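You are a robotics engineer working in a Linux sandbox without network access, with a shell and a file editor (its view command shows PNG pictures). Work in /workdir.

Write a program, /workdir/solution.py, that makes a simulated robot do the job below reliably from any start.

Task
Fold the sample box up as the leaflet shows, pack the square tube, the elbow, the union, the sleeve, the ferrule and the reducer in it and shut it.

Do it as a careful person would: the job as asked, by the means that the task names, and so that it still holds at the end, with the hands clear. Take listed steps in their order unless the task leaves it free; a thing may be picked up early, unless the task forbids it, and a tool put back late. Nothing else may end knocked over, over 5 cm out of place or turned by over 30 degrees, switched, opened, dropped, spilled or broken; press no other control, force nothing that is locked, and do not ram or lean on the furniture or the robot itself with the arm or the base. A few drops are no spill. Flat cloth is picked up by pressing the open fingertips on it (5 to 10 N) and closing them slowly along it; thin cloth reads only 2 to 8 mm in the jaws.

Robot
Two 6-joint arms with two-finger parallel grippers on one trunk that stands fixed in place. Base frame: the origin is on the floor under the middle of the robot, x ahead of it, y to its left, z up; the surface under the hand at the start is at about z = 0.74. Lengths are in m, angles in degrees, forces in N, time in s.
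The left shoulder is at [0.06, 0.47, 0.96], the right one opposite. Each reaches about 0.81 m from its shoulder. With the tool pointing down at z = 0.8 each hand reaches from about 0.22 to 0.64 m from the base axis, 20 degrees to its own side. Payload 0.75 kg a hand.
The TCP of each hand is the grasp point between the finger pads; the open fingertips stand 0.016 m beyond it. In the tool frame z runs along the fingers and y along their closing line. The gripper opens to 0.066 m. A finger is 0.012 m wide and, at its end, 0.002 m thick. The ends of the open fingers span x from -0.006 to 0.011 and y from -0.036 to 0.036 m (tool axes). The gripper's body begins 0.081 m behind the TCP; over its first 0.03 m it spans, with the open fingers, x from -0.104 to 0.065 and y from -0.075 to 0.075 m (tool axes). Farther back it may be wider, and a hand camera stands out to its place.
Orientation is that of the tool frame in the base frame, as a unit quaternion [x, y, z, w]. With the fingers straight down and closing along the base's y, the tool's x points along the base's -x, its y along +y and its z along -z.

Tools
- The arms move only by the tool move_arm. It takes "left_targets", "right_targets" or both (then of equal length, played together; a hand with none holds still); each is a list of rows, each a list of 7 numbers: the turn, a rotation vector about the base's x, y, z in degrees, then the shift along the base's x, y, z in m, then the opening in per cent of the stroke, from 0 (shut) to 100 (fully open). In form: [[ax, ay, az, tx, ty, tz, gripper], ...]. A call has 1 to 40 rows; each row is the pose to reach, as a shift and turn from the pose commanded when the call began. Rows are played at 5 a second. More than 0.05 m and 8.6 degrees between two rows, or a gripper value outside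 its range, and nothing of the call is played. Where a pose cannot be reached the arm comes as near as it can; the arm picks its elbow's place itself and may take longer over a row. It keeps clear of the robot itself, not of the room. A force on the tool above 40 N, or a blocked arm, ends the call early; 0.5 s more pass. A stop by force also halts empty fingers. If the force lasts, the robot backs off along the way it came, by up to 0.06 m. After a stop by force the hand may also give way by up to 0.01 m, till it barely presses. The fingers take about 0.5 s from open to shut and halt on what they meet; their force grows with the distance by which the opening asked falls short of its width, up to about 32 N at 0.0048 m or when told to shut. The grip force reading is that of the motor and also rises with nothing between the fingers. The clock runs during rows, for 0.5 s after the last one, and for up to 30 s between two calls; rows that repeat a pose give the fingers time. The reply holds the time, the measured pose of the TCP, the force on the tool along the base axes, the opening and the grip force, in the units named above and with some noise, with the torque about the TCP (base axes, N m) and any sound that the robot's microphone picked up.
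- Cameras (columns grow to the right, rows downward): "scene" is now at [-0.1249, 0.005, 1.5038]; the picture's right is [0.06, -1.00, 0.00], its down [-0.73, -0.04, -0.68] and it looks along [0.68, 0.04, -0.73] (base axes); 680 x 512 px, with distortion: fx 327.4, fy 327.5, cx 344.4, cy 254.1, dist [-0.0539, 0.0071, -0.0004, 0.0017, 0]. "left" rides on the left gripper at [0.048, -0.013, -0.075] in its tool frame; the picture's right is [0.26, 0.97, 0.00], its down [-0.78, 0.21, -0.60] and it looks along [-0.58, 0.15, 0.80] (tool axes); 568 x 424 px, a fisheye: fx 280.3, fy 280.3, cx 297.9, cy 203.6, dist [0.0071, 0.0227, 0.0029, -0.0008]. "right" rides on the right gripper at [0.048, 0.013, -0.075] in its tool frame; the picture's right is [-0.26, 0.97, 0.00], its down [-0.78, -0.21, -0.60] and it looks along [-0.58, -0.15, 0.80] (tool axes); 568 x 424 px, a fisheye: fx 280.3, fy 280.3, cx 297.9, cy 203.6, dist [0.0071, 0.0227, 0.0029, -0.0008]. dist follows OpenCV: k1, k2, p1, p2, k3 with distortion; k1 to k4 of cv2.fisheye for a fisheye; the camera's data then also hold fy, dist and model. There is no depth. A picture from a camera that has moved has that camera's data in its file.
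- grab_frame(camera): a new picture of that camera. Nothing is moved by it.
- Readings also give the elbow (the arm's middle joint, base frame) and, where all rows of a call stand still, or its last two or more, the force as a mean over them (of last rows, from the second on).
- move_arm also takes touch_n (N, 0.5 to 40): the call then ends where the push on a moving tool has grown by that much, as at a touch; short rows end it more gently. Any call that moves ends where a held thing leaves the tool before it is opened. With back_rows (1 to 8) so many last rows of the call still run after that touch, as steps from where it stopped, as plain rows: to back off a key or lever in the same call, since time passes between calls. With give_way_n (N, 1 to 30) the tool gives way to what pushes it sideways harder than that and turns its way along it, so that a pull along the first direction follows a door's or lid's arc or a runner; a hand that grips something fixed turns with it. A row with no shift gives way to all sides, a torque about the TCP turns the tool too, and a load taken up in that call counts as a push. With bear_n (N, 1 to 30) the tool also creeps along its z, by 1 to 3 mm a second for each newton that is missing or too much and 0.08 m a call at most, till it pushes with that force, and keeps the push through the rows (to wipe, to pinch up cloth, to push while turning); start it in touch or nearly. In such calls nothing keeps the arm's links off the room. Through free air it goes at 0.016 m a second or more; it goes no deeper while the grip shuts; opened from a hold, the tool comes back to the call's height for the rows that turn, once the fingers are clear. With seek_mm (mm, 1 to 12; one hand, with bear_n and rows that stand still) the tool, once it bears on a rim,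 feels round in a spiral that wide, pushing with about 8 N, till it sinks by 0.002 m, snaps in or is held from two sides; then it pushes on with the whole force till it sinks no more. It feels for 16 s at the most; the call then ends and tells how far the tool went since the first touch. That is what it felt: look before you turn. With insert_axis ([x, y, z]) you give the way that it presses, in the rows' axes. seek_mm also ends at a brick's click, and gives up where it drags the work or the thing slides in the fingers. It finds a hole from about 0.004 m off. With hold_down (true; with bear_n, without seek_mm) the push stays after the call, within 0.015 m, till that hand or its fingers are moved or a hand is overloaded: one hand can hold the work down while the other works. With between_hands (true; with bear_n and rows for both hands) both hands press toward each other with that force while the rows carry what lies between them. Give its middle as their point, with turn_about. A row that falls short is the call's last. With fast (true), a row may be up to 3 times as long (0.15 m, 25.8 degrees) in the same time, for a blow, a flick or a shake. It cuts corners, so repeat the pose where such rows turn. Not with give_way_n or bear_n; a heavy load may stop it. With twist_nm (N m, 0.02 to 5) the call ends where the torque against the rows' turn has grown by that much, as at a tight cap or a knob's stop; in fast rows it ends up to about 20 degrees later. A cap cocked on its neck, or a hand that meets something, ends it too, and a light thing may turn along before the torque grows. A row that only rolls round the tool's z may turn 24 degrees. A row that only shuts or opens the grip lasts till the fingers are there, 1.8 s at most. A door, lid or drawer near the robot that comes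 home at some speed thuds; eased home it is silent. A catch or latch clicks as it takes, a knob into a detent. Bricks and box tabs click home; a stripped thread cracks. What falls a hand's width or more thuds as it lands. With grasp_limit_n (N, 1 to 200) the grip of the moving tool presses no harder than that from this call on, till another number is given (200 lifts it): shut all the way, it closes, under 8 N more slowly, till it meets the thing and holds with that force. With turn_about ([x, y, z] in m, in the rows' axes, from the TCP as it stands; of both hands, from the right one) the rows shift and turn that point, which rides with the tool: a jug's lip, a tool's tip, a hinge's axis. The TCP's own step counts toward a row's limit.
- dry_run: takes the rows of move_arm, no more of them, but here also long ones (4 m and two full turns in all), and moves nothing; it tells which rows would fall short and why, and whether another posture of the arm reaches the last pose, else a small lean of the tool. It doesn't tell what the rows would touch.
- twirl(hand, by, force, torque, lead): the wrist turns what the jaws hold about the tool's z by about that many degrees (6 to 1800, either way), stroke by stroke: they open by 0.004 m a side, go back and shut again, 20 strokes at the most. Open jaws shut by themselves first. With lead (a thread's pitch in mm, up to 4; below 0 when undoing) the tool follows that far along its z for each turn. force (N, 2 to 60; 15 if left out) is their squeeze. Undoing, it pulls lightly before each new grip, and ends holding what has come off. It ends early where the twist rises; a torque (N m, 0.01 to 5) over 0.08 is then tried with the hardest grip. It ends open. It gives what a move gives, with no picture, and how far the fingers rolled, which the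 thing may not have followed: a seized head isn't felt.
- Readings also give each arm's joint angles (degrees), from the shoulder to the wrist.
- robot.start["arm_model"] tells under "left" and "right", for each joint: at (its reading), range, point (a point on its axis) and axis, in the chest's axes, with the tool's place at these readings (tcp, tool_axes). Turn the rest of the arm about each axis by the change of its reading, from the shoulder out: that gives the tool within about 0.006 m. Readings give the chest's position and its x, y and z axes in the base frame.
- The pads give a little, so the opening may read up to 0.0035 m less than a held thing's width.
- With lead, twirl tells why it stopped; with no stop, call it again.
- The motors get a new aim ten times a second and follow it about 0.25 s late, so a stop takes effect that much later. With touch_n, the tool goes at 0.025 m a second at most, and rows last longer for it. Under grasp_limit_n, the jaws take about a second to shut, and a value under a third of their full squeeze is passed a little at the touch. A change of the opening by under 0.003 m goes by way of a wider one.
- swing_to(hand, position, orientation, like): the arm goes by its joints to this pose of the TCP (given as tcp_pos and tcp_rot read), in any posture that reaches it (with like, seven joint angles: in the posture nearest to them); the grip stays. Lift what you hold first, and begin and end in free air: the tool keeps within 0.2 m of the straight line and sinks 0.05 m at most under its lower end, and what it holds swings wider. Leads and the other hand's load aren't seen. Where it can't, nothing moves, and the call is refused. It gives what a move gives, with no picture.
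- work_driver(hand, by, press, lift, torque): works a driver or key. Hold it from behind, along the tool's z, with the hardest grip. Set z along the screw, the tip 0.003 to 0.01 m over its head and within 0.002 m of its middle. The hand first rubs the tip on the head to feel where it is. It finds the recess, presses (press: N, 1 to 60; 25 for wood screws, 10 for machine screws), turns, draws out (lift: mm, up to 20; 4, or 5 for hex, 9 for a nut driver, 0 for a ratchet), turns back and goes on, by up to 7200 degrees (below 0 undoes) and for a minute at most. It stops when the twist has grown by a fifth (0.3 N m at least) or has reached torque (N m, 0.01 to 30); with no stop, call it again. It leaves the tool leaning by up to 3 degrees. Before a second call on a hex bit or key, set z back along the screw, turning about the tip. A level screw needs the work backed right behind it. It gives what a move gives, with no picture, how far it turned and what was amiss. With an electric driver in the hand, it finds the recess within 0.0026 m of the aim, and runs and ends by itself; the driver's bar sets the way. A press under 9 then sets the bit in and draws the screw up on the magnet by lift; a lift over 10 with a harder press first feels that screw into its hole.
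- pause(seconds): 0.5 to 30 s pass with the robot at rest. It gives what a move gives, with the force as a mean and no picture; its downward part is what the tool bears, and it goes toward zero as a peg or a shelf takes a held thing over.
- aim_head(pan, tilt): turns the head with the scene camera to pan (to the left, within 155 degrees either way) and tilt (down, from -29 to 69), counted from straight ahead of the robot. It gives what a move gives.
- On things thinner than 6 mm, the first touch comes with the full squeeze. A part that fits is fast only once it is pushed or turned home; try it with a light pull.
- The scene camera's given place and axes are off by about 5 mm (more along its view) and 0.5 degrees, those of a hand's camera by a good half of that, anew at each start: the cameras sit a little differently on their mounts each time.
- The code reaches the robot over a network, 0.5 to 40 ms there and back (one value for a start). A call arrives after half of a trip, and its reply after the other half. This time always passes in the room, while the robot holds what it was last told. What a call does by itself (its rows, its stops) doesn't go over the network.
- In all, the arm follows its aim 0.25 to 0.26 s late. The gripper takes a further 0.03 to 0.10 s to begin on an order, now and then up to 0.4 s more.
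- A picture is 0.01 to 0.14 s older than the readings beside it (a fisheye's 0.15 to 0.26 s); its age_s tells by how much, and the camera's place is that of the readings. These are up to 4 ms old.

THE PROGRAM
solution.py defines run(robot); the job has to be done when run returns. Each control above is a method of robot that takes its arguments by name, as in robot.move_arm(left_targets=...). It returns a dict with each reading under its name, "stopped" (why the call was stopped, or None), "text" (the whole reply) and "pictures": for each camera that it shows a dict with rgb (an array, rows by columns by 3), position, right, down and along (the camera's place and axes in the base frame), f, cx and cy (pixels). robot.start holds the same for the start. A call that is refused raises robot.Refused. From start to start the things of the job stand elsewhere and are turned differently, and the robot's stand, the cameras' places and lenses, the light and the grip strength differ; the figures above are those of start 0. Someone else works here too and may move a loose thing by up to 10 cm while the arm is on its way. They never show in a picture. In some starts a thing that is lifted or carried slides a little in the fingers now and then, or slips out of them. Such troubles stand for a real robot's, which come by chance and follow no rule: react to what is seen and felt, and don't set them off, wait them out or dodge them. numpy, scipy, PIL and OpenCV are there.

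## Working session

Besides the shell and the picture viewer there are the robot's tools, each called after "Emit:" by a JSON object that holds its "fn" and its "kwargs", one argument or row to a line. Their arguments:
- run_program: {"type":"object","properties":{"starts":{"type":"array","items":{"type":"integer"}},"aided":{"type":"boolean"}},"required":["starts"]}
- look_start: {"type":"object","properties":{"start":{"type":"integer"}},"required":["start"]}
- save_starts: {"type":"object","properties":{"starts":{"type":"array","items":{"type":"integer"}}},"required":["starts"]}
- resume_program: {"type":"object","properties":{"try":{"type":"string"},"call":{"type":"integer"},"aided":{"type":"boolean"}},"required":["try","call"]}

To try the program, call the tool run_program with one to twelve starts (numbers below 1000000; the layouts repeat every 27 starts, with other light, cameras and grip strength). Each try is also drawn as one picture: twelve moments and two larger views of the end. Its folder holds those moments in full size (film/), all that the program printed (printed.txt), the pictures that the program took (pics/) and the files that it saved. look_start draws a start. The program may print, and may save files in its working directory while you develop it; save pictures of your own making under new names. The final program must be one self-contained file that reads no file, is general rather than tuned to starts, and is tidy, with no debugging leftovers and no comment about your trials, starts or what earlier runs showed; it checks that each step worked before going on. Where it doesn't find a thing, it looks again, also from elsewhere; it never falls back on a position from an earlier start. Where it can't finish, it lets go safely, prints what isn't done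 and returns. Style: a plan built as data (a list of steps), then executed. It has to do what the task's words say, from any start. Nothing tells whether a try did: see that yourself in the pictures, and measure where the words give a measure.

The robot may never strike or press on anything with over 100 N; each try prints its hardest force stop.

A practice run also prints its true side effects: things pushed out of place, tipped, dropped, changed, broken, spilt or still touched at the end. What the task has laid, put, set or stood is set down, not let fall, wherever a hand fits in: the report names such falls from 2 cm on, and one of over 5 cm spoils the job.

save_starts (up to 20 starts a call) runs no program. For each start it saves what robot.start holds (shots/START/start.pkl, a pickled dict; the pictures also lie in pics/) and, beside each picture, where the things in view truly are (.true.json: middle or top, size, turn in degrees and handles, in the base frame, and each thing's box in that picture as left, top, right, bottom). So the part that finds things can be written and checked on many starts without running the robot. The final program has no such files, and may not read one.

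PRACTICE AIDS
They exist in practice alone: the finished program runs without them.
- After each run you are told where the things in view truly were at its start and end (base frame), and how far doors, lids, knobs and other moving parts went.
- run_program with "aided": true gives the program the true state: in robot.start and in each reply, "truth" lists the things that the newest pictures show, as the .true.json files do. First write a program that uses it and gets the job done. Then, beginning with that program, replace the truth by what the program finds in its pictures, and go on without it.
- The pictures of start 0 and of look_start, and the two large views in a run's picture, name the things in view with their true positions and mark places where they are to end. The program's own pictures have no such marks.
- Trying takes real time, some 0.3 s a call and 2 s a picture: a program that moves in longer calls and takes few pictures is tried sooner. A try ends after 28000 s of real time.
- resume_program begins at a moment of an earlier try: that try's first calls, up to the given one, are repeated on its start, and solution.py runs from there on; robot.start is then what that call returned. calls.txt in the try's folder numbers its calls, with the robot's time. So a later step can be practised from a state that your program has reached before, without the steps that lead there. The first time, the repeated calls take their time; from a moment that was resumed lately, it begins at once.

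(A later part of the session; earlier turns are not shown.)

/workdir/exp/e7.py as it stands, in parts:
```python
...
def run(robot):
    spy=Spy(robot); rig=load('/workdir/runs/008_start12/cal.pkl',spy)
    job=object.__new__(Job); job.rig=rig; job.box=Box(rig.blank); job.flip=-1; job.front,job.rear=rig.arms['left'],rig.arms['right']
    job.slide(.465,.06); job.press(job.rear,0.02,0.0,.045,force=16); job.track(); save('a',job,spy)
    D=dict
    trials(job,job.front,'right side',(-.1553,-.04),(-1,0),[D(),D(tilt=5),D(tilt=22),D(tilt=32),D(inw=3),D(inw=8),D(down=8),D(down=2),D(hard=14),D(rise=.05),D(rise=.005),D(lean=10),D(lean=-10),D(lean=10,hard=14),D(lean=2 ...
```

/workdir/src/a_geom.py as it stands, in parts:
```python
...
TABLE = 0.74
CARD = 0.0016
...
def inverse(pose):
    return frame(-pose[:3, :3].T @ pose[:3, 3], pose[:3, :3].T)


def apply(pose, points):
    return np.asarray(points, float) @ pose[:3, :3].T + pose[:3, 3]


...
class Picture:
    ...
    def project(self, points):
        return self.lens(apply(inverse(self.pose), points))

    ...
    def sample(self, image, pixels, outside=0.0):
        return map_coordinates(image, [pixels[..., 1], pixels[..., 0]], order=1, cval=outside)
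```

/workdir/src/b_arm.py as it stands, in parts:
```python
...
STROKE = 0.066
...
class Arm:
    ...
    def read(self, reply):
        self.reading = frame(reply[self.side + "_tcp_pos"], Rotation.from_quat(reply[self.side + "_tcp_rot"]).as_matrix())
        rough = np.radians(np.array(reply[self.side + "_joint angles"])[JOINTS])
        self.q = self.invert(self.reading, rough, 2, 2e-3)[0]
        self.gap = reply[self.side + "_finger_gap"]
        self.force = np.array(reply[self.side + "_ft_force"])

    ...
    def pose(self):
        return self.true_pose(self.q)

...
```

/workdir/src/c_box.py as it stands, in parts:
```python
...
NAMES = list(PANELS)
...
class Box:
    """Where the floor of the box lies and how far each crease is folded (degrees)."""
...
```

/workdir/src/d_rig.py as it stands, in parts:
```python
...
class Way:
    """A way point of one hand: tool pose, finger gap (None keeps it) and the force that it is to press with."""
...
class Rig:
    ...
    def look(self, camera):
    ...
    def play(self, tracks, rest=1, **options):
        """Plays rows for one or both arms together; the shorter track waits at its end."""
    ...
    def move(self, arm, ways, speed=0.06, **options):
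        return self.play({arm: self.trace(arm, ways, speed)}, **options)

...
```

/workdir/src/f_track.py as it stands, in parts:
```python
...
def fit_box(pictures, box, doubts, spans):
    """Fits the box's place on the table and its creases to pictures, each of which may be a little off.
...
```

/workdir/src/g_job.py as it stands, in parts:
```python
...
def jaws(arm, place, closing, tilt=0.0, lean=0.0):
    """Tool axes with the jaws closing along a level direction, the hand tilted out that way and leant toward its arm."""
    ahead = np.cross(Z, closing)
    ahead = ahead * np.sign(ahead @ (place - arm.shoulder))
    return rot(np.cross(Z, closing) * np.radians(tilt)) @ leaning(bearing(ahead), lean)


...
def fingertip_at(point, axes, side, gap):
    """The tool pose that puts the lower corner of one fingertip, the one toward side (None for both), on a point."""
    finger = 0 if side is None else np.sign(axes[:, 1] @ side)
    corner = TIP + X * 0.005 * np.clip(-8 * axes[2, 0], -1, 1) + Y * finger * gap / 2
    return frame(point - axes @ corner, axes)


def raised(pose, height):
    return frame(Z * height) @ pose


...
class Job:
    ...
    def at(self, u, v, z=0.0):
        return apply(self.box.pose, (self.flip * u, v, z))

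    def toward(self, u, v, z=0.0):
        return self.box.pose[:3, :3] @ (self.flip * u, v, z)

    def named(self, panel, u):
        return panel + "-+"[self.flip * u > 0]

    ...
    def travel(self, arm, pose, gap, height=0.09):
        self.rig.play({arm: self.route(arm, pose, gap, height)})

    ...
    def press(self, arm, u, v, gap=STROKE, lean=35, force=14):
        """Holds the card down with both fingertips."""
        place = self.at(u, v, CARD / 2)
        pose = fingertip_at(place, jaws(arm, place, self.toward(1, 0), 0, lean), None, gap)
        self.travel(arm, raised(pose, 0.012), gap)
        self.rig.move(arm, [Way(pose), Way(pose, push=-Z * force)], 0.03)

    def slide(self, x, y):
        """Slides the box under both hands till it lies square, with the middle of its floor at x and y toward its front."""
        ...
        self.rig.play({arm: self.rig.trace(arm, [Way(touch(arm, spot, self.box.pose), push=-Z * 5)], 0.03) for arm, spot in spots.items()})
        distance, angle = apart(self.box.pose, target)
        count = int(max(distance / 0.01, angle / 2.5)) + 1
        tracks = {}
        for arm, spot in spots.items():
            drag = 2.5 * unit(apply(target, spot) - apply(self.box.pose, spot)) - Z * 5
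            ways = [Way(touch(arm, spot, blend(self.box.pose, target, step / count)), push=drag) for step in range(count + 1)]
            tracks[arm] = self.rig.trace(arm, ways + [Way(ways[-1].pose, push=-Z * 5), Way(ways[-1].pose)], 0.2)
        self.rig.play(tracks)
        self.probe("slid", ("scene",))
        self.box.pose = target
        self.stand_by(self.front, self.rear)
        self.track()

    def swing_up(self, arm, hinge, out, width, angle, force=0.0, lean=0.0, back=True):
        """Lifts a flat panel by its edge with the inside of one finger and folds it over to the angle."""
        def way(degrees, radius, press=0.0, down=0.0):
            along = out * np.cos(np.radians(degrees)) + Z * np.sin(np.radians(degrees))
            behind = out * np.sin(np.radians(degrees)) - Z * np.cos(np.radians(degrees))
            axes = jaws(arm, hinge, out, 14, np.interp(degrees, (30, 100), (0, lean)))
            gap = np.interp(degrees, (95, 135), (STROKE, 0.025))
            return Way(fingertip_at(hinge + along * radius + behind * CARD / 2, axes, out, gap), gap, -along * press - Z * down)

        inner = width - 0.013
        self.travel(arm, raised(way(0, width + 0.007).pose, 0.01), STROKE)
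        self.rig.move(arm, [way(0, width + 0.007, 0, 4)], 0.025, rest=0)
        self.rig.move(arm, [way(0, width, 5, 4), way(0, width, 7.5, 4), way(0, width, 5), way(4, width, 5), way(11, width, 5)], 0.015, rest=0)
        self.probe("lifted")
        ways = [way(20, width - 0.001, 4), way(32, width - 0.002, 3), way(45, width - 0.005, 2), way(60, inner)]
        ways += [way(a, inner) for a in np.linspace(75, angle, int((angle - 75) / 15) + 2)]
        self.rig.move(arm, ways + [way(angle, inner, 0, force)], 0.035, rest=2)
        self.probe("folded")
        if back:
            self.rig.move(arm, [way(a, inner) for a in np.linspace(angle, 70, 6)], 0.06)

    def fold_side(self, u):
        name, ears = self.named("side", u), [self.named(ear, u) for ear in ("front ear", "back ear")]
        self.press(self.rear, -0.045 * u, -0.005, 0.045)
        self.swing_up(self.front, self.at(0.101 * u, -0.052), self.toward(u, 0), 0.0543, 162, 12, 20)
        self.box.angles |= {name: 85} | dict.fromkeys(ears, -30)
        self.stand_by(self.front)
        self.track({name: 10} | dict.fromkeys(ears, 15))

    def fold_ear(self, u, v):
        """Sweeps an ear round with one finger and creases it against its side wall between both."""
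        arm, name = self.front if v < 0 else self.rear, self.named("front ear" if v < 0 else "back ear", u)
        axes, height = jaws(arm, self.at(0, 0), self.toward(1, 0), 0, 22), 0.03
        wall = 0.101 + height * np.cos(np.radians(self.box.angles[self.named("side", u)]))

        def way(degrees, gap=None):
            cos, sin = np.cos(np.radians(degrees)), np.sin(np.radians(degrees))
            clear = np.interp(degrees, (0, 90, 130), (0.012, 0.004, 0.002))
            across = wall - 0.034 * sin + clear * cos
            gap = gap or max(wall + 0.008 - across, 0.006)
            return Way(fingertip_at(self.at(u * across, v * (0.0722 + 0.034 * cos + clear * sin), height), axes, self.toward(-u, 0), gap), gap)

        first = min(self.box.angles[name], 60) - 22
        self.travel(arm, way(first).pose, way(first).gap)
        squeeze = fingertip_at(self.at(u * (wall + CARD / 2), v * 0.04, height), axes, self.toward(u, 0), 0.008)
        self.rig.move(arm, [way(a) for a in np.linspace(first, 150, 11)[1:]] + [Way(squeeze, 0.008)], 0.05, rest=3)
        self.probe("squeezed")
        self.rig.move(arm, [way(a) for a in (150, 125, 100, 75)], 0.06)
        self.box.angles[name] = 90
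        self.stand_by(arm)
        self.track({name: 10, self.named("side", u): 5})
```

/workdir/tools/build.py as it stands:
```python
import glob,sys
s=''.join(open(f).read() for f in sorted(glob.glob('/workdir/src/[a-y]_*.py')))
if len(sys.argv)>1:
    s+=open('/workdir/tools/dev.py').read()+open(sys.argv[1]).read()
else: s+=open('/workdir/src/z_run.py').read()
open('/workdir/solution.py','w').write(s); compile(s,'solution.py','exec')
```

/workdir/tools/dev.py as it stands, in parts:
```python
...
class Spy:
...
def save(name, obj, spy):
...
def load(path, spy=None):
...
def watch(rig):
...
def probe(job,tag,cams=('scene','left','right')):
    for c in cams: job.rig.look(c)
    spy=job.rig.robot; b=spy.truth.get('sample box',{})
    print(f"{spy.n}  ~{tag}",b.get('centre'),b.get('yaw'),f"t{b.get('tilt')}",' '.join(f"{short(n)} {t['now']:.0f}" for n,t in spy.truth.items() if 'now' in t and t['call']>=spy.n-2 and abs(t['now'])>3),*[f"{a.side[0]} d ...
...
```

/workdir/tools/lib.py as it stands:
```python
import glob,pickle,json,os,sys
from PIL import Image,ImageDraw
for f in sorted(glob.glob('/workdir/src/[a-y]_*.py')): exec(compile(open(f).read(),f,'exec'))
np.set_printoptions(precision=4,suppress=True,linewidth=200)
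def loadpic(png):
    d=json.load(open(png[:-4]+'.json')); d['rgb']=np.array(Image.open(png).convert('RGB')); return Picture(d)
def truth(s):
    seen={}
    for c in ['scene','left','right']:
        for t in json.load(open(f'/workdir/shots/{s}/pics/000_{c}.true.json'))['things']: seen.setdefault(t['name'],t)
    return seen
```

```bash
cd /workdir; cat > /tmp/t.py <<'EOF'
exec(open('/workdir/tools/lib.py').read())
ims=[]
for s in range(27):
    p=loadpic(f'/workdir/shots/{s}/pics/000_scene.png')
    xs,ys=np.meshgrid(np.arange(.85,.1,-.005),np.arange(.7,-.7,-.005),indexing='ij')
    px=p.project(np.stack([xs,ys,np.full_like(xs,TABLE)],-1))
    im=np.stack([p.sample(p.rgb[...,c].astype(float),px) for c in range(3)],-1)
    im=np.clip(im*200/np.percentile(im,90),0,255).astype(np.uint8)
    for x in (.2,.3): im[int((.85-x)/.005),::6]=(255,0,0)
    I=Image.fromarray(im); ImageDraw.Draw(I).text((2,2),str(s),fill=(255,255,0)); ims.append(I)
w,h=ims[0].size
W=Image.new('RGB',(w*5,h*6))
for i,I in enumerate(ims): W.paste(I,(i%5*w,i//5*h))
W.save('/tmp/m.png')
EOF
python3 /tmp/t.py
```

```text
(no output)
```

View /tmp/m.png

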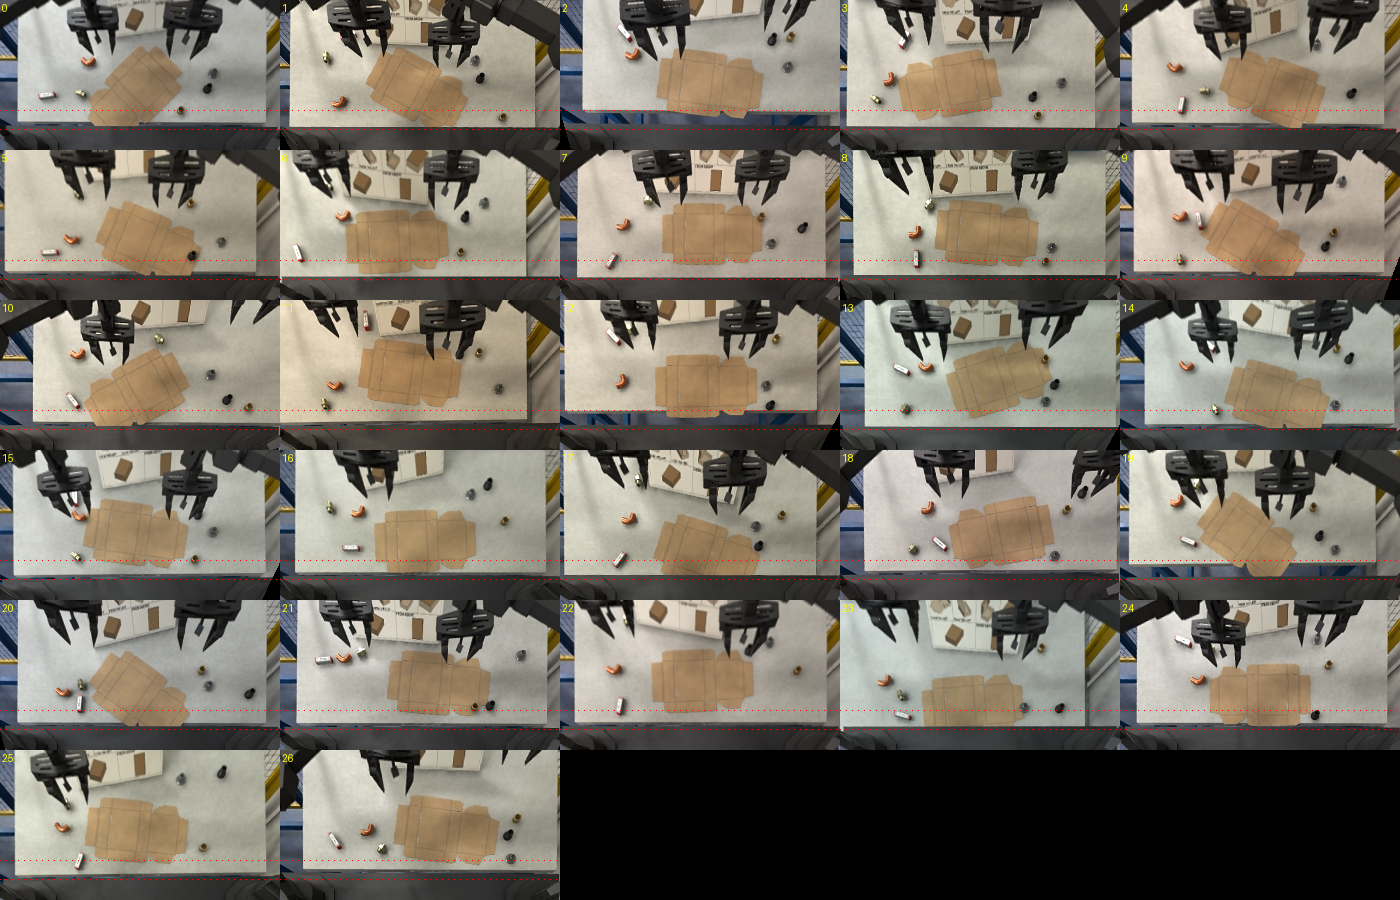

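```bash
cd /workdir; sed -n 24,42p runs/024_start12/calls.txt | tr '\n' ';'; ls runs/024_start12/pics/*.png | head -8; sed -i 's/job.slide(.465,.06); job.press(job.rear,0.02,0.0,.045,force=16)/job.slide(.495,.04); job.press(job.rear,0.0,0.0,.045,force=16)/' exp/e7.py; python3 tools/build.py exp/e7.py
```

```text
24 23.1 s grab_frame;25 23.1 s grab_frame;26 26.4 s move_arm;27 27.5 s move_arm;28 30.3 s move_arm;29 30.4 s grab_frame;30 34.1 s move_arm;31 34.1 s grab_frame;32 34.2 s grab_frame;33 34.2 s grab_frame;34 38.1 s move_arm;35 39.7 s move_arm;36 39.7 s grab_frame;37 39.8 s grab_frame;38 39.9 s grab_frame;39 43.1 s move_arm;40 44.2 s move_arm;41 45.8 s move_arm;42 47.5 s move_arm;runs/024_start12/pics/030_right.png
runs/024_start12/pics/035_scene.png
runs/024_start12/pics/037_scene.png
runs/024_start12/pics/038_left.png
runs/024_start12/pics/039_right.png
runs/024_start12/pics/043_scene.png
runs/024_start12/pics/044_left.png
runs/024_start12/pics/045_right.png
```

Emit:
{"fn": "resume_program", "kwargs": {
  "try": "runs/008_start12",
  "call": 25,
  "aided": true
}}

```text
start 12: the program ran to its end; ended at 203 s after 163 calls; force stops 0; side effects: sample box is still touched; picture: runs/025_start12/film.png
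truly, at the start (base frame, m): sample box middle [0.409, 0.037, 0.741], turned -180.0 degrees; square tube middle [0.642, 0.426, 0.75], turned 44.0 degrees; sample box inside top [0.409, 0.036, 0.742], turned -180.0 degrees; elbow middle [0.422, 0.386, 0.752], turned -74.0 degrees; union middle [0.674, 0.343, 0.755], turned -92.0 degrees; sleeve middle [0.631, -0.371, 0.75], turned 3.0 degrees; ferrule middle [0.408, -0.326, 0.751], turned -142.0 degrees; reducer middle [0.309, -0.344, 0.755], turned -159.0 degrees; sample box inner wall middle [0.408, 0.198, 0.741], turned to -0.0 degrees (shut 90.0, open 0.0); sample box wall top middle [0.408, 0.169, 0.741], turned to -0.0 degrees (shut 90.0, open 0.0); sample box front wall middle [0.408, 0.139, 0.741], turned to -0.0 degrees (shut 90.0, open 0.0); sample box right lid wing middle [0.292, -0.167, 0.741], turned to 0.0 degrees (shut 90.0, open 0.0); sample box right front ear middle [0.281, 0.138, 0.741], turned to -0.0 degrees (shut 90.0, open 0.0); sample box right back ear middle [0.282, -0.064, 0.741], turned to 0.0 degrees (shut 90.0, open 0.0); sample box lid middle [0.41, -0.162, 0.741], turned to 0.0 degrees (shut 90.0, open 0.0); sample box back wall middle [0.41, -0.064, 0.741], turned to -0.0 degrees (shut 90.0, open 0.0)
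truly, at the end (base frame, m): sample box middle [0.494, 0.017, 0.741], turned 171.0 degrees; square tube middle [0.642, 0.426, 0.75], turned 44.0 degrees; sample box inside top [0.494, 0.016, 0.742], turned 171.0 degrees; elbow middle [0.422, 0.386, 0.752], turned -74.0 degrees; union middle [0.674, 0.343, 0.755], turned -92.0 degrees; sleeve middle [0.631, -0.371, 0.75], turned 3.0 degrees; ferrule middle [0.408, -0.326, 0.751], turned -142.0 degrees; reducer middle [0.309, -0.344, 0.755], turned -159.0 degrees; sample box right side middle [0.368, 0.037, 0.742], turned to 1.7 degrees (shut 90.0, open 0.0); sample box right front ear middle [0.384, 0.137, 0.742], turned to 0.4 degrees (shut 90.0, open 0.0); sample box front wall middle [0.51, 0.118, 0.741], turned to 0.5 degrees (shut 90.0, open 0.0); sample box back wall middle [0.478, -0.083, 0.741], turned to 0.1 degrees (shut 90.0, open 0.0); sample box wall top middle [0.515, 0.147, 0.742], turned to -0.2 degrees (shut 90.0, open 0.0); sample box left side middle [0.621, -0.003, 0.741], turned to 0.3 degrees (shut 90.0, open 0.0); sample box right back ear middle [0.352, -0.063, 0.742], turned to 0.4 degrees (shut 90.0, open 0.0); sample box inner wall middle [0.519, 0.175, 0.742], turned to -0.0 degrees (shut 90.0, open 0.0)
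truly, parts that move: sample box inner wall turns from 90 (shut) to 0 (open) degrees: -0 at the start, -0 to 0.1 on the way, -0 at the end; sample box wall top turns from 90 (shut) to 0 (open) degrees: -0 at the start, -0.2 to -0 on the way, -0.2 at the end; sample box front wall turns from 90 (shut) to 0 (open) degrees: -0 at the start, -0 to 0.6 on the way, 0.5 at the end; sample box right lid wing turns from 90 (shut) to 0 (open) degrees: 0 at the start, 0 to 0.2 on the way, 0.2 at the end; sample box right front ear turns from 90 (shut) to 0 (open) degrees: -0 at the start, -0 to 0.5 on the way, 0.4 at the end; sample box right back ear turns from 90 (shut) to 0 (open) degrees: 0 at the start, 0 to 0.4 on the way, 0.4 at the end; sample box lid turns from 90 (shut) to 0 (open) degrees: 0 at the start, 0 to 0 on the way, 0 at the end; sample box back wall turns from 90 (shut) to 0 (open) degrees: -0 at the start, -0 to 0.1 on the way, 0.1 at the end
29  ~slid [0.474, 0.038, 0.741] 180.0 t0  l d[0, 0, 2] F[1, 0, -5] g0 r d[-1, 0, 1] F[0, -2, -5] g0
33 track 0.95: box 474 41 -179.6 / 474 38 180 t0 | 
38 track 0.90: box 473 39 -179.5 / 474 35 180 t0 | 
== saved a after call 38 t=40.6
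 | 7.3,-0.1 -4.7,-0.0 -16.6,13.3 | 1.3
tilt5 | 6.1,-0.4 -3.6,-0.5 -4.4,6.1 | 8.0
tilt22 | 8.0,0.5 -3.5,0.6 -14.9,15.0 | 0.4
tilt32 | 6.8,0.8 -2.0,1.1 -3.7,9.6 | 8.2
inw3 | 6.5,-0.1 -2.2,-0.1 -12.0,12.9 | 0.3
inw8 | 5.7,-0.2 -9.7,0.3 -25.0,16.1 | 0.8
down8 | 7.1,-0.2 -2.8,-0.0 -3.5,6.7 | 8.4
down2 | 4.7,-0.1 -1.6,-0.3 -2.6,8.5 | 7.6
hard14 | 6.2,-0.3 -1.5,0.1 -1.1,-0.3 -15.7,14.1 | 1.1
rise0.05 | 6.5,-0.2 -2.1,-0.1 -2.3,5.4 | 6.9
rise0.005 | 4.6,-0.1 -3.1,-0.3 -16.2,14.3 | 1.3
lean10 | 6.6,-0.1 -2.7,-0.1 -2.8,6.0 | 7.3
lean-10 | 7.6,0.1 -3.6,-0.1 -19.1,16.1 | 0.9
lean10 hard14 | 6.1,0.0 -1.4,-0.3 -1.1,-0.6 -1.6,4.0 | 5.2
lean20 hard14 | 5.7,0.0 -1.4,0.3 -1.2,0.0 -14.0,14.7 | 1.2
lean20 | 5.8,-0.1 -1.7,0.1 -2.1,4.6 | 5.6
lean20 inw3 | 6.4,0.1 -1.2,0.1 -10.7,12.4 | 1.4
lean20 tilt22 | 6.0,0.6 -3.8,0.3 -5.2,8.1 | 14.9
lean4 | 6.0,-0.0 -1.6,-0.1 -2.1,5.1 | 7.0
lean-4 | 6.9,0.1 -1.7,0.1 -1.9,6.1 | 8.2
 | 7.1,-0.1 -1.4,-0.2 -2.0,5.5 | 7.7
```

```bash
cd /workdir; cat > exp/e7.py <<'EOF'
def run(robot):
    spy=Spy(robot); job=load('/workdir/runs/025_start12/a.pkl',spy); rig=job.rig; arm=job.front; name='right side'
    rig.move(job.rear,[Way(job.rear.goal,push=-Z*22)])
    for tilt,lean,inw in [(12,0,5),(12,0,5),(12,0,5),(12,0,3),(12,0,3),(12,0,3),(5,0,4),(5,0,4),(5,0,4),(12,20,4),(12,20,4),(12,20,4)]:
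        o=job.toward(-1,0); p=job.at(-.1553,-.01,-CARD/2); axes=jaws(arm,p,o,tilt,lean)
        def P(du,z): return fingertip_at(p+o*du+Z*z,axes,o,STROKE)
        def rel(look=1):
            e=apply(arm.pose@inverse(P(0,0)),p)-p
            if look: rig.look('scene')
            return f' {e@o*1000:.1f},{e@job.toward(0,1)*1000:.1f},{e[2]*1000:.1f}'+(f'<{spy.truth[name]["now"]}>' if look else '')
        job.travel(arm,P(.005,.008),STROKE,0.012); s=''
        rig.move(arm,[Way(P(.005,0),push=-Z*4)],.03)
        rig.move(arm,[Way(P(0,0),push=-Z*4-o*(2.4+inw))],.01,rest=2); s+=rel()
        rig.move(arm,[Way(P(0,0),push=-Z*2-o*(1.2+inw))],.01); s+=rel(0)
        rig.move(arm,[Way(P(0,0),push=-o*inw)],.01); s+=rel()
        rig.move(arm,[Way(P(0,.002),push=-o*inw)],.01); s+=rel()
        rig.move(arm,[Way(P(0,.005),push=-o*inw)],.01); s+=rel()
        rig.move(arm,[Way(P(-.001,.01),push=-o*inw+Z)],.01); s+=rel()
        print(tilt,lean,inw,s)
        rig.move(arm,[Way(P(.012,.012))],.05)
        job.box,_=fit_box([rig.look(arm.side)],job.box,dict.fromkeys(NAMES[1:],.5),(10,6,3,2))
EOF
python3 tools/build.py exp/e7.py
```

```text
(no output)
```

Emit:
{"fn": "resume_program", "kwargs": {
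  "try": "runs/025_start12",
  "call": 38,
  "aided": true
}}

```text
start 12: the program ran to its end; ended at 177 s after 181 calls; force stops 0; side effects: sample box is still touched; picture: runs/026_start12/film.png
truly, at the start (base frame, m): sample box middle [0.409, 0.037, 0.741], turned -180.0 degrees; square tube middle [0.642, 0.426, 0.75], turned 44.0 degrees; sample box inside top [0.409, 0.036, 0.742], turned -180.0 degrees; elbow middle [0.422, 0.386, 0.752], turned -74.0 degrees; union middle [0.674, 0.343, 0.755], turned -92.0 degrees; sleeve middle [0.631, -0.371, 0.75], turned 3.0 degrees; ferrule middle [0.408, -0.326, 0.751], turned -142.0 degrees; reducer middle [0.309, -0.344, 0.755], turned -159.0 degrees; sample box inner wall middle [0.408, 0.198, 0.741], turned to -0.0 degrees (shut 90.0, open 0.0); sample box wall top middle [0.408, 0.169, 0.741], turned to -0.0 degrees (shut 90.0, open 0.0); sample box front wall middle [0.408, 0.139, 0.741], turned to -0.0 degrees (shut 90.0, open 0.0); sample box right lid wing middle [0.292, -0.167, 0.741], turned to 0.0 degrees (shut 90.0, open 0.0); sample box right front ear middle [0.281, 0.138, 0.741], turned to -0.0 degrees (shut 90.0, open 0.0); sample box right back ear middle [0.282, -0.064, 0.741], turned to 0.0 degrees (shut 90.0, open 0.0); sample box lid middle [0.41, -0.162, 0.741], turned to 0.0 degrees (shut 90.0, open 0.0); sample box back wall middle [0.41, -0.064, 0.741], turned to -0.0 degrees (shut 90.0, open 0.0)
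truly, at the end (base frame, m): sample box middle [0.484, 0.024, 0.741], turned 180.0 degrees; square tube middle [0.642, 0.426, 0.75], turned 44.0 degrees; sample box inside top [0.484, 0.023, 0.742], turned 180.0 degrees; elbow middle [0.422, 0.386, 0.752], turned -74.0 degrees; union middle [0.674, 0.343, 0.755], turned -92.0 degrees; sleeve middle [0.631, -0.371, 0.75], turned 3.0 degrees; ferrule middle [0.408, -0.326, 0.751], turned -142.0 degrees; reducer middle [0.309, -0.344, 0.755], turned -159.0 degrees; sample box right side middle [0.356, 0.025, 0.741], turned to 0.1 degrees (shut 90.0, open 0.0); sample box right front ear middle [0.357, 0.127, 0.741], turned to 0.3 degrees (shut 90.0, open 0.0); sample box back wall middle [0.483, -0.077, 0.741], turned to 0.1 degrees (shut 90.0, open 0.0); sample box front wall middle [0.485, 0.126, 0.741], turned to 0.4 degrees (shut 90.0, open 0.0); sample box right back ear middle [0.355, -0.076, 0.741], turned to 0.5 degrees (shut 90.0, open 0.0); sample box left side middle [0.612, 0.023, 0.741], turned to 0.3 degrees (shut 90.0, open 0.0); sample box wall top middle [0.485, 0.155, 0.741], turned to -0.1 degrees (shut 90.0, open 0.0); sample box inner wall middle [0.485, 0.184, 0.741], turned to -0.0 degrees (shut 90.0, open 0.0)
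truly, parts that move: sample box inner wall turns from 90 (shut) to 0 (open) degrees: -0 at the start, -0 to 0.1 on the way, -0 at the end; sample box wall top turns from 90 (shut) to 0 (open) degrees: -0 at the start, -0.1 to -0 on the way, -0.1 at the end; sample box front wall turns from 90 (shut) to 0 (open) degrees: -0 at the start, -0 to 0.5 on the way, 0.4 at the end; sample box right lid wing turns from 90 (shut) to 0 (open) degrees: 0 at the start, 0 to 0.2 on the way, 0.2 at the end; sample box right front ear turns from 90 (shut) to 0 (open) degrees: -0 at the start, -0 to 0.4 on the way, 0.3 at the end; sample box right back ear turns from 90 (shut) to 0 (open) degrees: 0 at the start, 0 to 0.5 on the way, 0.5 at the end; sample box lid turns from 90 (shut) to 0 (open) degrees: 0 at the start, 0 to 0 on the way, 0 at the end; sample box back wall turns from 90 (shut) to 0 (open) degrees: -0 at the start, -0 to 0.1 on the way, 0.1 at the end
12 0 5  -3.1,-1.1,-0.0<0.1> -4.1,1.0,2.7 -4.1,1.0,3.0<1.6> -4.2,1.3,3.5<2.0> -4.4,1.5,5.4<4.4> -4.9,1.3,9.6<8.5>
12 0 5  -2.8,-1.2,-0.0<0.1> -3.3,-0.4,0.6 -3.3,0.3,1.1<0.4> -3.2,0.3,1.8<0.8> -15.4,-3.1,7.9<0.8> -18.7,-3.8,14.1<0.8>
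12 0 5  -2.0,-1.8,-0.1<0.7> -2.1,-1.6,0.9 -2.1,-1.5,1.2<1.7> -2.4,-1.6,1.4<2.1> -2.4,-1.6,2.6<3.3> -3.4,-1.3,8.7<10.2>
12 0 3  -1.2,-1.5,0.1<0.1> -1.2,-1.5,0.8 -1.3,0.3,1.6<0.5> -1.8,0.3,2.7<1.0> -1.9,0.4,4.8<3.3> -12.5,-2.2,14.0<1.2>
12 0 3  -0.8,-2.7,-0.0<1.1> -1.1,-2.5,1.3 -1.1,-2.4,1.8<3.0> -1.2,-2.1,2.2<3.3> -1.3,-2.0,2.6<3.7> -1.8,-2.1,8.9<10.5>
12 0 3  -1.3,-0.2,0.1<0.1> -1.4,-0.0,0.2 -1.4,0.3,0.3<0.1> -1.1,0.9,1.6<0.7> -8.7,-1.6,6.7<0.5> -12.0,-2.8,13.4<0.5>
5 0 4  -1.6,-2.0,-0.4<0.4> -1.8,-1.8,1.1 -2.0,-1.3,1.3<2.2> -2.0,-1.3,1.5<2.4> -1.8,-1.2,2.0<2.8> -2.4,-1.2,7.5<8.9>
5 0 4  -1.7,-1.1,-0.4<0.1> -2.0,-1.4,0.2 -2.1,-1.0,0.9<1.3> -2.1,-0.5,1.5<1.8> -11.9,-4.8,7.7<1.4> -16.1,-4.4,13.6<1.4>
5 0 4  -1.1,-1.9,-0.4<1.3> -1.4,-1.8,-0.2 -1.3,-1.7,-0.1<1.5> -1.3,-1.5,0.3<1.7> -1.3,-1.7,2.2<3.8> -2.1,-1.7,7.2<9.4>
12 20 4  -1.0,1.1,0.4<0.1> -1.4,1.9,0.4 -1.2,3.2,1.3<0.3> -8.3,-0.8,5.2<0.3> -9.3,-0.2,7.8<0.3> -14.6,-0.9,14.9<0.3>
12 20 4  -1.2,-1.3,0.3<0.3> -1.3,0.1,1.6 -10.1,-0.6,4.2<0.6> -12.1,0.2,6.4<0.6> -12.6,1.1,9.7<0.6> -13.7,-0.5,14.6<0.6>
12 20 4  -1.1,-1.5,0.3<0.7> -1.5,-0.8,0.5 -1.5,-0.7,0.6<1.1> -1.5,-0.7,1.4<1.9> -1.5,-0.6,2.8<3.4> -2.4,-0.5,9.8<11.1>
```

```bash
cd /workdir; python3 - <<'EOF'
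s=open('src/g_job.py').read()
a=s.index("    def swing_up("); b=s.index("    def fold_side(")
s=s[:a]+'''    def swing_up(self, arm, hinge, out, width, angle, force=0.0, lean=0.0, back=True):
        """Lifts a flat panel by its edge with the inside of one finger and folds it over to the angle."""
        def way(degrees, radius, press=0.0, down=0.0, turning=0.0):
            along = out * np.cos(np.radians(degrees)) + Z * np.sin(np.radians(degrees))
            behind = out * np.sin(np.radians(degrees)) - Z * np.cos(np.radians(degrees))
            axes = jaws(arm, hinge, out, np.interp(degrees, (10, 45), (6, 14)), np.interp(degrees, (30, 100), (0, lean)))
            gap = np.interp(degrees, (95, 135), (STROKE, 0.025))
            point = hinge + along * radius + behind * CARD / 2
            return Way(fingertip_at(point, axes, out, gap), gap, -along * press - Z * down - behind * turning)

        def beyond():
            return (arm.goal - arm.pose)[:3, 3] @ out

        rig, inner = self.rig, width - 0.013
        above = Way(raised(way(0, width + 0.006).pose, 0.008), STROKE)
        self.travel(arm, above.pose, STROKE)
        for attempt in range(7):
            rig.move(arm, [way(0, width + 0.006, 0, 4)], 0.03)
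            rig.move(arm, [way(0, width, 7.5, 4)], 0.01, rest=2)
            touch = beyond()
            rig.move(arm, [way(0, width, 6, 2), way(0, width, 5), way(2.5, width, 5)], 0.01)
            if attempt and beyond() < touch + 0.004:
                rig.move(arm, [way(12, width, 6, 0, 1.5)], 0.015)
                print("lift", attempt, touch * 1000, beyond() * 1000)
                if beyond() < touch + 0.005:
                    break
            if beyond() < touch + 0.004:
                rig.move(arm, [way(2.5, width + 0.006)], 0.03, rest=0)
            else:
                rig.move(arm, [way(12, width - 0.005), above], 0.04, rest=0)
        self.probe("lifted", ("scene",))
        rig.move(arm, [way(20, width - 0.001, 5, 0, 2), way(32, width - 0.002, 4, 0, 2), way(45, width - 0.005, 2, 0, 2), way(60, inner, 0, 0, 2)], 0.035)
        self.probe("60", ("scene",))
        rig.move(arm, [way(a, inner, 0, 0, 2) for a in (75, 90)], 0.035)
        self.probe("90", ("scene",))
        rig.move(arm, [way(a, inner, 0, 0, 2) for a in (105, 120)], 0.035)
        self.probe("120", ("scene",))
        rig.move(arm, [way(a, inner, 0, 0, 2) for a in np.linspace(135, angle, 3)], 0.035)
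        self.probe("end", ("scene",))
        rig.move(arm, [way(angle, inner, 0, force)], 0.035, rest=2)
        self.probe("folded", ("scene",))
        if back:
            rig.move(arm, [way(a, inner) for a in np.linspace(angle, 70, 6)], 0.06)

'''+s[b:]
s=s.replace("""        self.rig.play(tracks)
        self.probe("slid", ("scene",))
""","""        self.rig.play(tracks)
""")
s=s.replace("self.press(self.rear, -0.045 * u, -0.005, 0.045)","self.press(self.rear, -0.025 * u, 0.0, 0.045, 38, 18)")
s=s.replace("np.cos(np.radians(self.box.angles[self.named(\"side\", u)]))\n","np.cos(np.radians(self.box.angles[self.named(\"side\", u)]))\n")
open('src/g_job.py','w').write(s)
EOF
cat > exp/e5.py <<'EOF'
def run(robot):
    spy=Spy(robot); rig=load('/workdir/runs/008_start12/cal.pkl',spy); watch(rig)
    job=object.__new__(Job); job.rig=rig; job.box=Box(rig.blank); job.flip=-1; job.front,job.rear=rig.arms['left'],rig.arms['right']
    job.slide(.355,.09); job.fold_side(1); save('a',job,spy)
    job.slide(.435,.03); job.fold_side(-1); save('b',job,spy)
EOF
python3 tools/build.py exp/e5.py
```

```text
(no output)
```

Emit:
{"fn": "resume_program", "kwargs": {
  "try": "runs/008_start12",
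  "call": 25,
  "aided": true
}}

```text
start 12: the program ran to its end; ended at 119 s after 68 calls; force stops 0; side effects: sample box is still touched; picture: runs/027_start12/film.png
truly, at the start (base frame, m): sample box middle [0.409, 0.037, 0.741], turned -180.0 degrees; square tube middle [0.642, 0.426, 0.75], turned 44.0 degrees; sample box inside top [0.409, 0.036, 0.742], turned -180.0 degrees; elbow middle [0.422, 0.386, 0.752], turned -74.0 degrees; union middle [0.674, 0.343, 0.755], turned -92.0 degrees; sleeve middle [0.631, -0.371, 0.75], turned 3.0 degrees; ferrule middle [0.408, -0.326, 0.751], turned -142.0 degrees; reducer middle [0.309, -0.344, 0.755], turned -159.0 degrees; sample box inner wall middle [0.408, 0.198, 0.741], turned to -0.0 degrees (shut 90.0, open 0.0); sample box wall top middle [0.408, 0.169, 0.741], turned to -0.0 degrees (shut 90.0, open 0.0); sample box front wall middle [0.408, 0.139, 0.741], turned to -0.0 degrees (shut 90.0, open 0.0); sample box right lid wing middle [0.292, -0.167, 0.741], turned to 0.0 degrees (shut 90.0, open 0.0); sample box right front ear middle [0.281, 0.138, 0.741], turned to -0.0 degrees (shut 90.0, open 0.0); sample box right back ear middle [0.282, -0.064, 0.741], turned to 0.0 degrees (shut 90.0, open 0.0); sample box lid middle [0.41, -0.162, 0.741], turned to 0.0 degrees (shut 90.0, open 0.0); sample box back wall middle [0.41, -0.064, 0.741], turned to -0.0 degrees (shut 90.0, open 0.0)
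truly, at the end (base frame, m): sample box middle [0.42, 0.027, 0.741], turned 180.0 degrees; square tube middle [0.642, 0.426, 0.75], turned 44.0 degrees; sample box inside top [0.42, 0.026, 0.742], turned 180.0 degrees; elbow middle [0.422, 0.386, 0.752], turned -74.0 degrees; union middle [0.674, 0.343, 0.755], turned -92.0 degrees; sleeve middle [0.631, -0.371, 0.75], turned 3.0 degrees; ferrule middle [0.408, -0.326, 0.751], turned -142.0 degrees; reducer middle [0.309, -0.344, 0.755], turned -159.0 degrees; sample box left side middle [0.525, 0.026, 0.768], turned to 80.6 degrees (shut 90.0, open 0.0); sample box back wall middle [0.419, -0.075, 0.741], turned to 0.1 degrees (shut 90.0, open 0.0); sample box front wall middle [0.42, 0.128, 0.741], turned to 0.0 degrees (shut 90.0, open 0.0); sample box right side middle [0.316, 0.027, 0.768], turned to 84.7 degrees (shut 90.0, open 0.0); sample box left back ear middle [0.534, -0.073, 0.766], turned to -19.8 degrees (shut 90.0, open 0.0); sample box wall top middle [0.42, 0.158, 0.741], turned to -0.0 degrees (shut 90.0, open 0.0); sample box left front ear middle [0.535, 0.126, 0.766], turned to -19.6 degrees (shut 90.0, open 0.0); sample box right front ear middle [0.302, 0.125, 0.766], turned to -29.4 degrees (shut 90.0, open 0.0)
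truly, parts that move: sample box inner wall turns from 90 (shut) to 0 (open) degrees: -0 at the start, -0 to 0.1 on the way, 0 at the end; sample box wall top turns from 90 (shut) to 0 (open) degrees: -0 at the start, -0 to -0 on the way, -0 at the end; sample box front wall turns from 90 (shut) to 0 (open) degrees: -0 at the start, -0 to 0.1 on the way, 0 at the end; sample box right lid wing turns from 90 (shut) to 0 (open) degrees: 0 at the start, 0 to 0.2 on the way, 0.2 at the end; sample box right front ear turns from 90 (shut) to 0 (open) degrees: -0 at the start, -62.9 to 0.1 on the way, -29.4 at the end; sample box right back ear turns from 90 (shut) to 0 (open) degrees: 0 at the start, 0 to 0 on the way, 0 at the end; sample box lid turns from 90 (shut) to 0 (open) degrees: 0 at the start, 0 to 0 on the way, 0 at the end; sample box back wall turns from 90 (shut) to 0 (open) degrees: -0 at the start, -0 to 0.1 on the way, 0.1 at the end
32 track 0.94: box 374 82 -178.4 / 376 79 -179 t0 | 
lift 1 7.5688532650143765 7.659537188964491
44  ~lifted [0.37, 0.079, 0.741] -177.0 t0 Lside 14 l d[-8, -5, 2] F[16, -7, -7] g66 r d[-6, -3, 1] F[0, 4, 25] g45
46  ~60 [0.37, 0.078, 0.741] -177.0 t0 Lside 57 l d[0, -1, 4] F[18, -10, -4] g66 r d[-6, -3, 1] F[1, 4, 24] g45
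48  ~90 [0.37, 0.078, 0.741] -177.0 t0 Lside 84 l d[-3, -2, 2] F[14, -10, -3] g66 r d[-6, -3, 1] F[1, 3, 25] g45
50  ~120 [0.37, 0.078, 0.741] -177.0 t0 Lside 114 l d[-3, -1, 0] F[5, -1, 5] g40 r d[-6, -3, 1] F[1, 4, 24] g45
52  ~end [0.37, 0.078, 0.741] -177.0 t0 Lfe -18 Lside 147 l d[4, -1, 4] F[10, -4, 12] g24 r d[-6, -3, 1] F[0, 5, 23] g45
54  ~folded [0.37, 0.078, 0.741] -177.0 t0 Lfe -39 Lside 154 l d[2, 0, 0] F[3, -7, 14] g24 r d[-6, -3, 1] F[0, 4, 24] g45
59 track 0.88: box 369 81 -176.7 / 370 78 -177 t0 | Lside 82/81 Lfe -21 Lbe -21
== saved a after call 59 t=70.4
66 track 0.95: box 415 36 -178.3 / 416 33 -179 t0 | Lside 81 Lfe -21 Lbe -20
lift 1 4.983502236999044 5.865576666748646
78  ~lifted [0.42, 0.027, 0.741] 180.0 t0 Lfe -20 Rside 13 Lside 81 Lbe -20 l d[6, 4, -2] F[-8, 1, -8] g66 r d[2, -5, 0] F[4, 4, 24] g44
80  ~60 [0.42, 0.027, 0.741] 180.0 t0 Lfe -20 Rside 62 Lside 81 Lbe -20 l d[3, 0, 1] F[4, -12, -5] g66 r d[1, -5, 1] F[4, 5, 25] g44
82  ~90 [0.42, 0.027, 0.741] 180.0 t0 Lfe -20 Rside 85 Lside 81 Lbe -20 l d[1, 0, 0] F[6, -12, -5] g66 r d[1, -5, 1] F[4, 5, 23] g44
84  ~120 [0.42, 0.027, 0.741] 180.0 t0 Lfe -20 Rside 115 Lside 81 Lbe -20 l d[1, 1, 1] F[-8, 7, 6] g41 r d[1, -5, 1] F[4, 5, 23] g44
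86  ~end [0.42, 0.027, 0.741] 180.0 t0 Lfe -20 Rfe -29 Rside 152 Lside 81 Lbe -20 l d[0, 0, 5] F[-10, 12, 15] g25 r d[1, -5, 0] F[4, 6, 23] g44
88  ~folded [0.42, 0.027, 0.741] 180.0 t0 Rfe -63 Rside 160 Lside 81 Lbe -20 l d[-4, 3, -2] F[3, -5, 12] g24 r d[1, -5, 1] F[4, 4, 24] g44
93 track 0.90: box 419 29 -179.6 / 420 27 180 t0 | Rside 86/85 Rfe -30/-29 Rbe -31 Lside 81/81 Lfe -20/-20 Lbe -20/-20
== saved b after call 93 t=118.9
```

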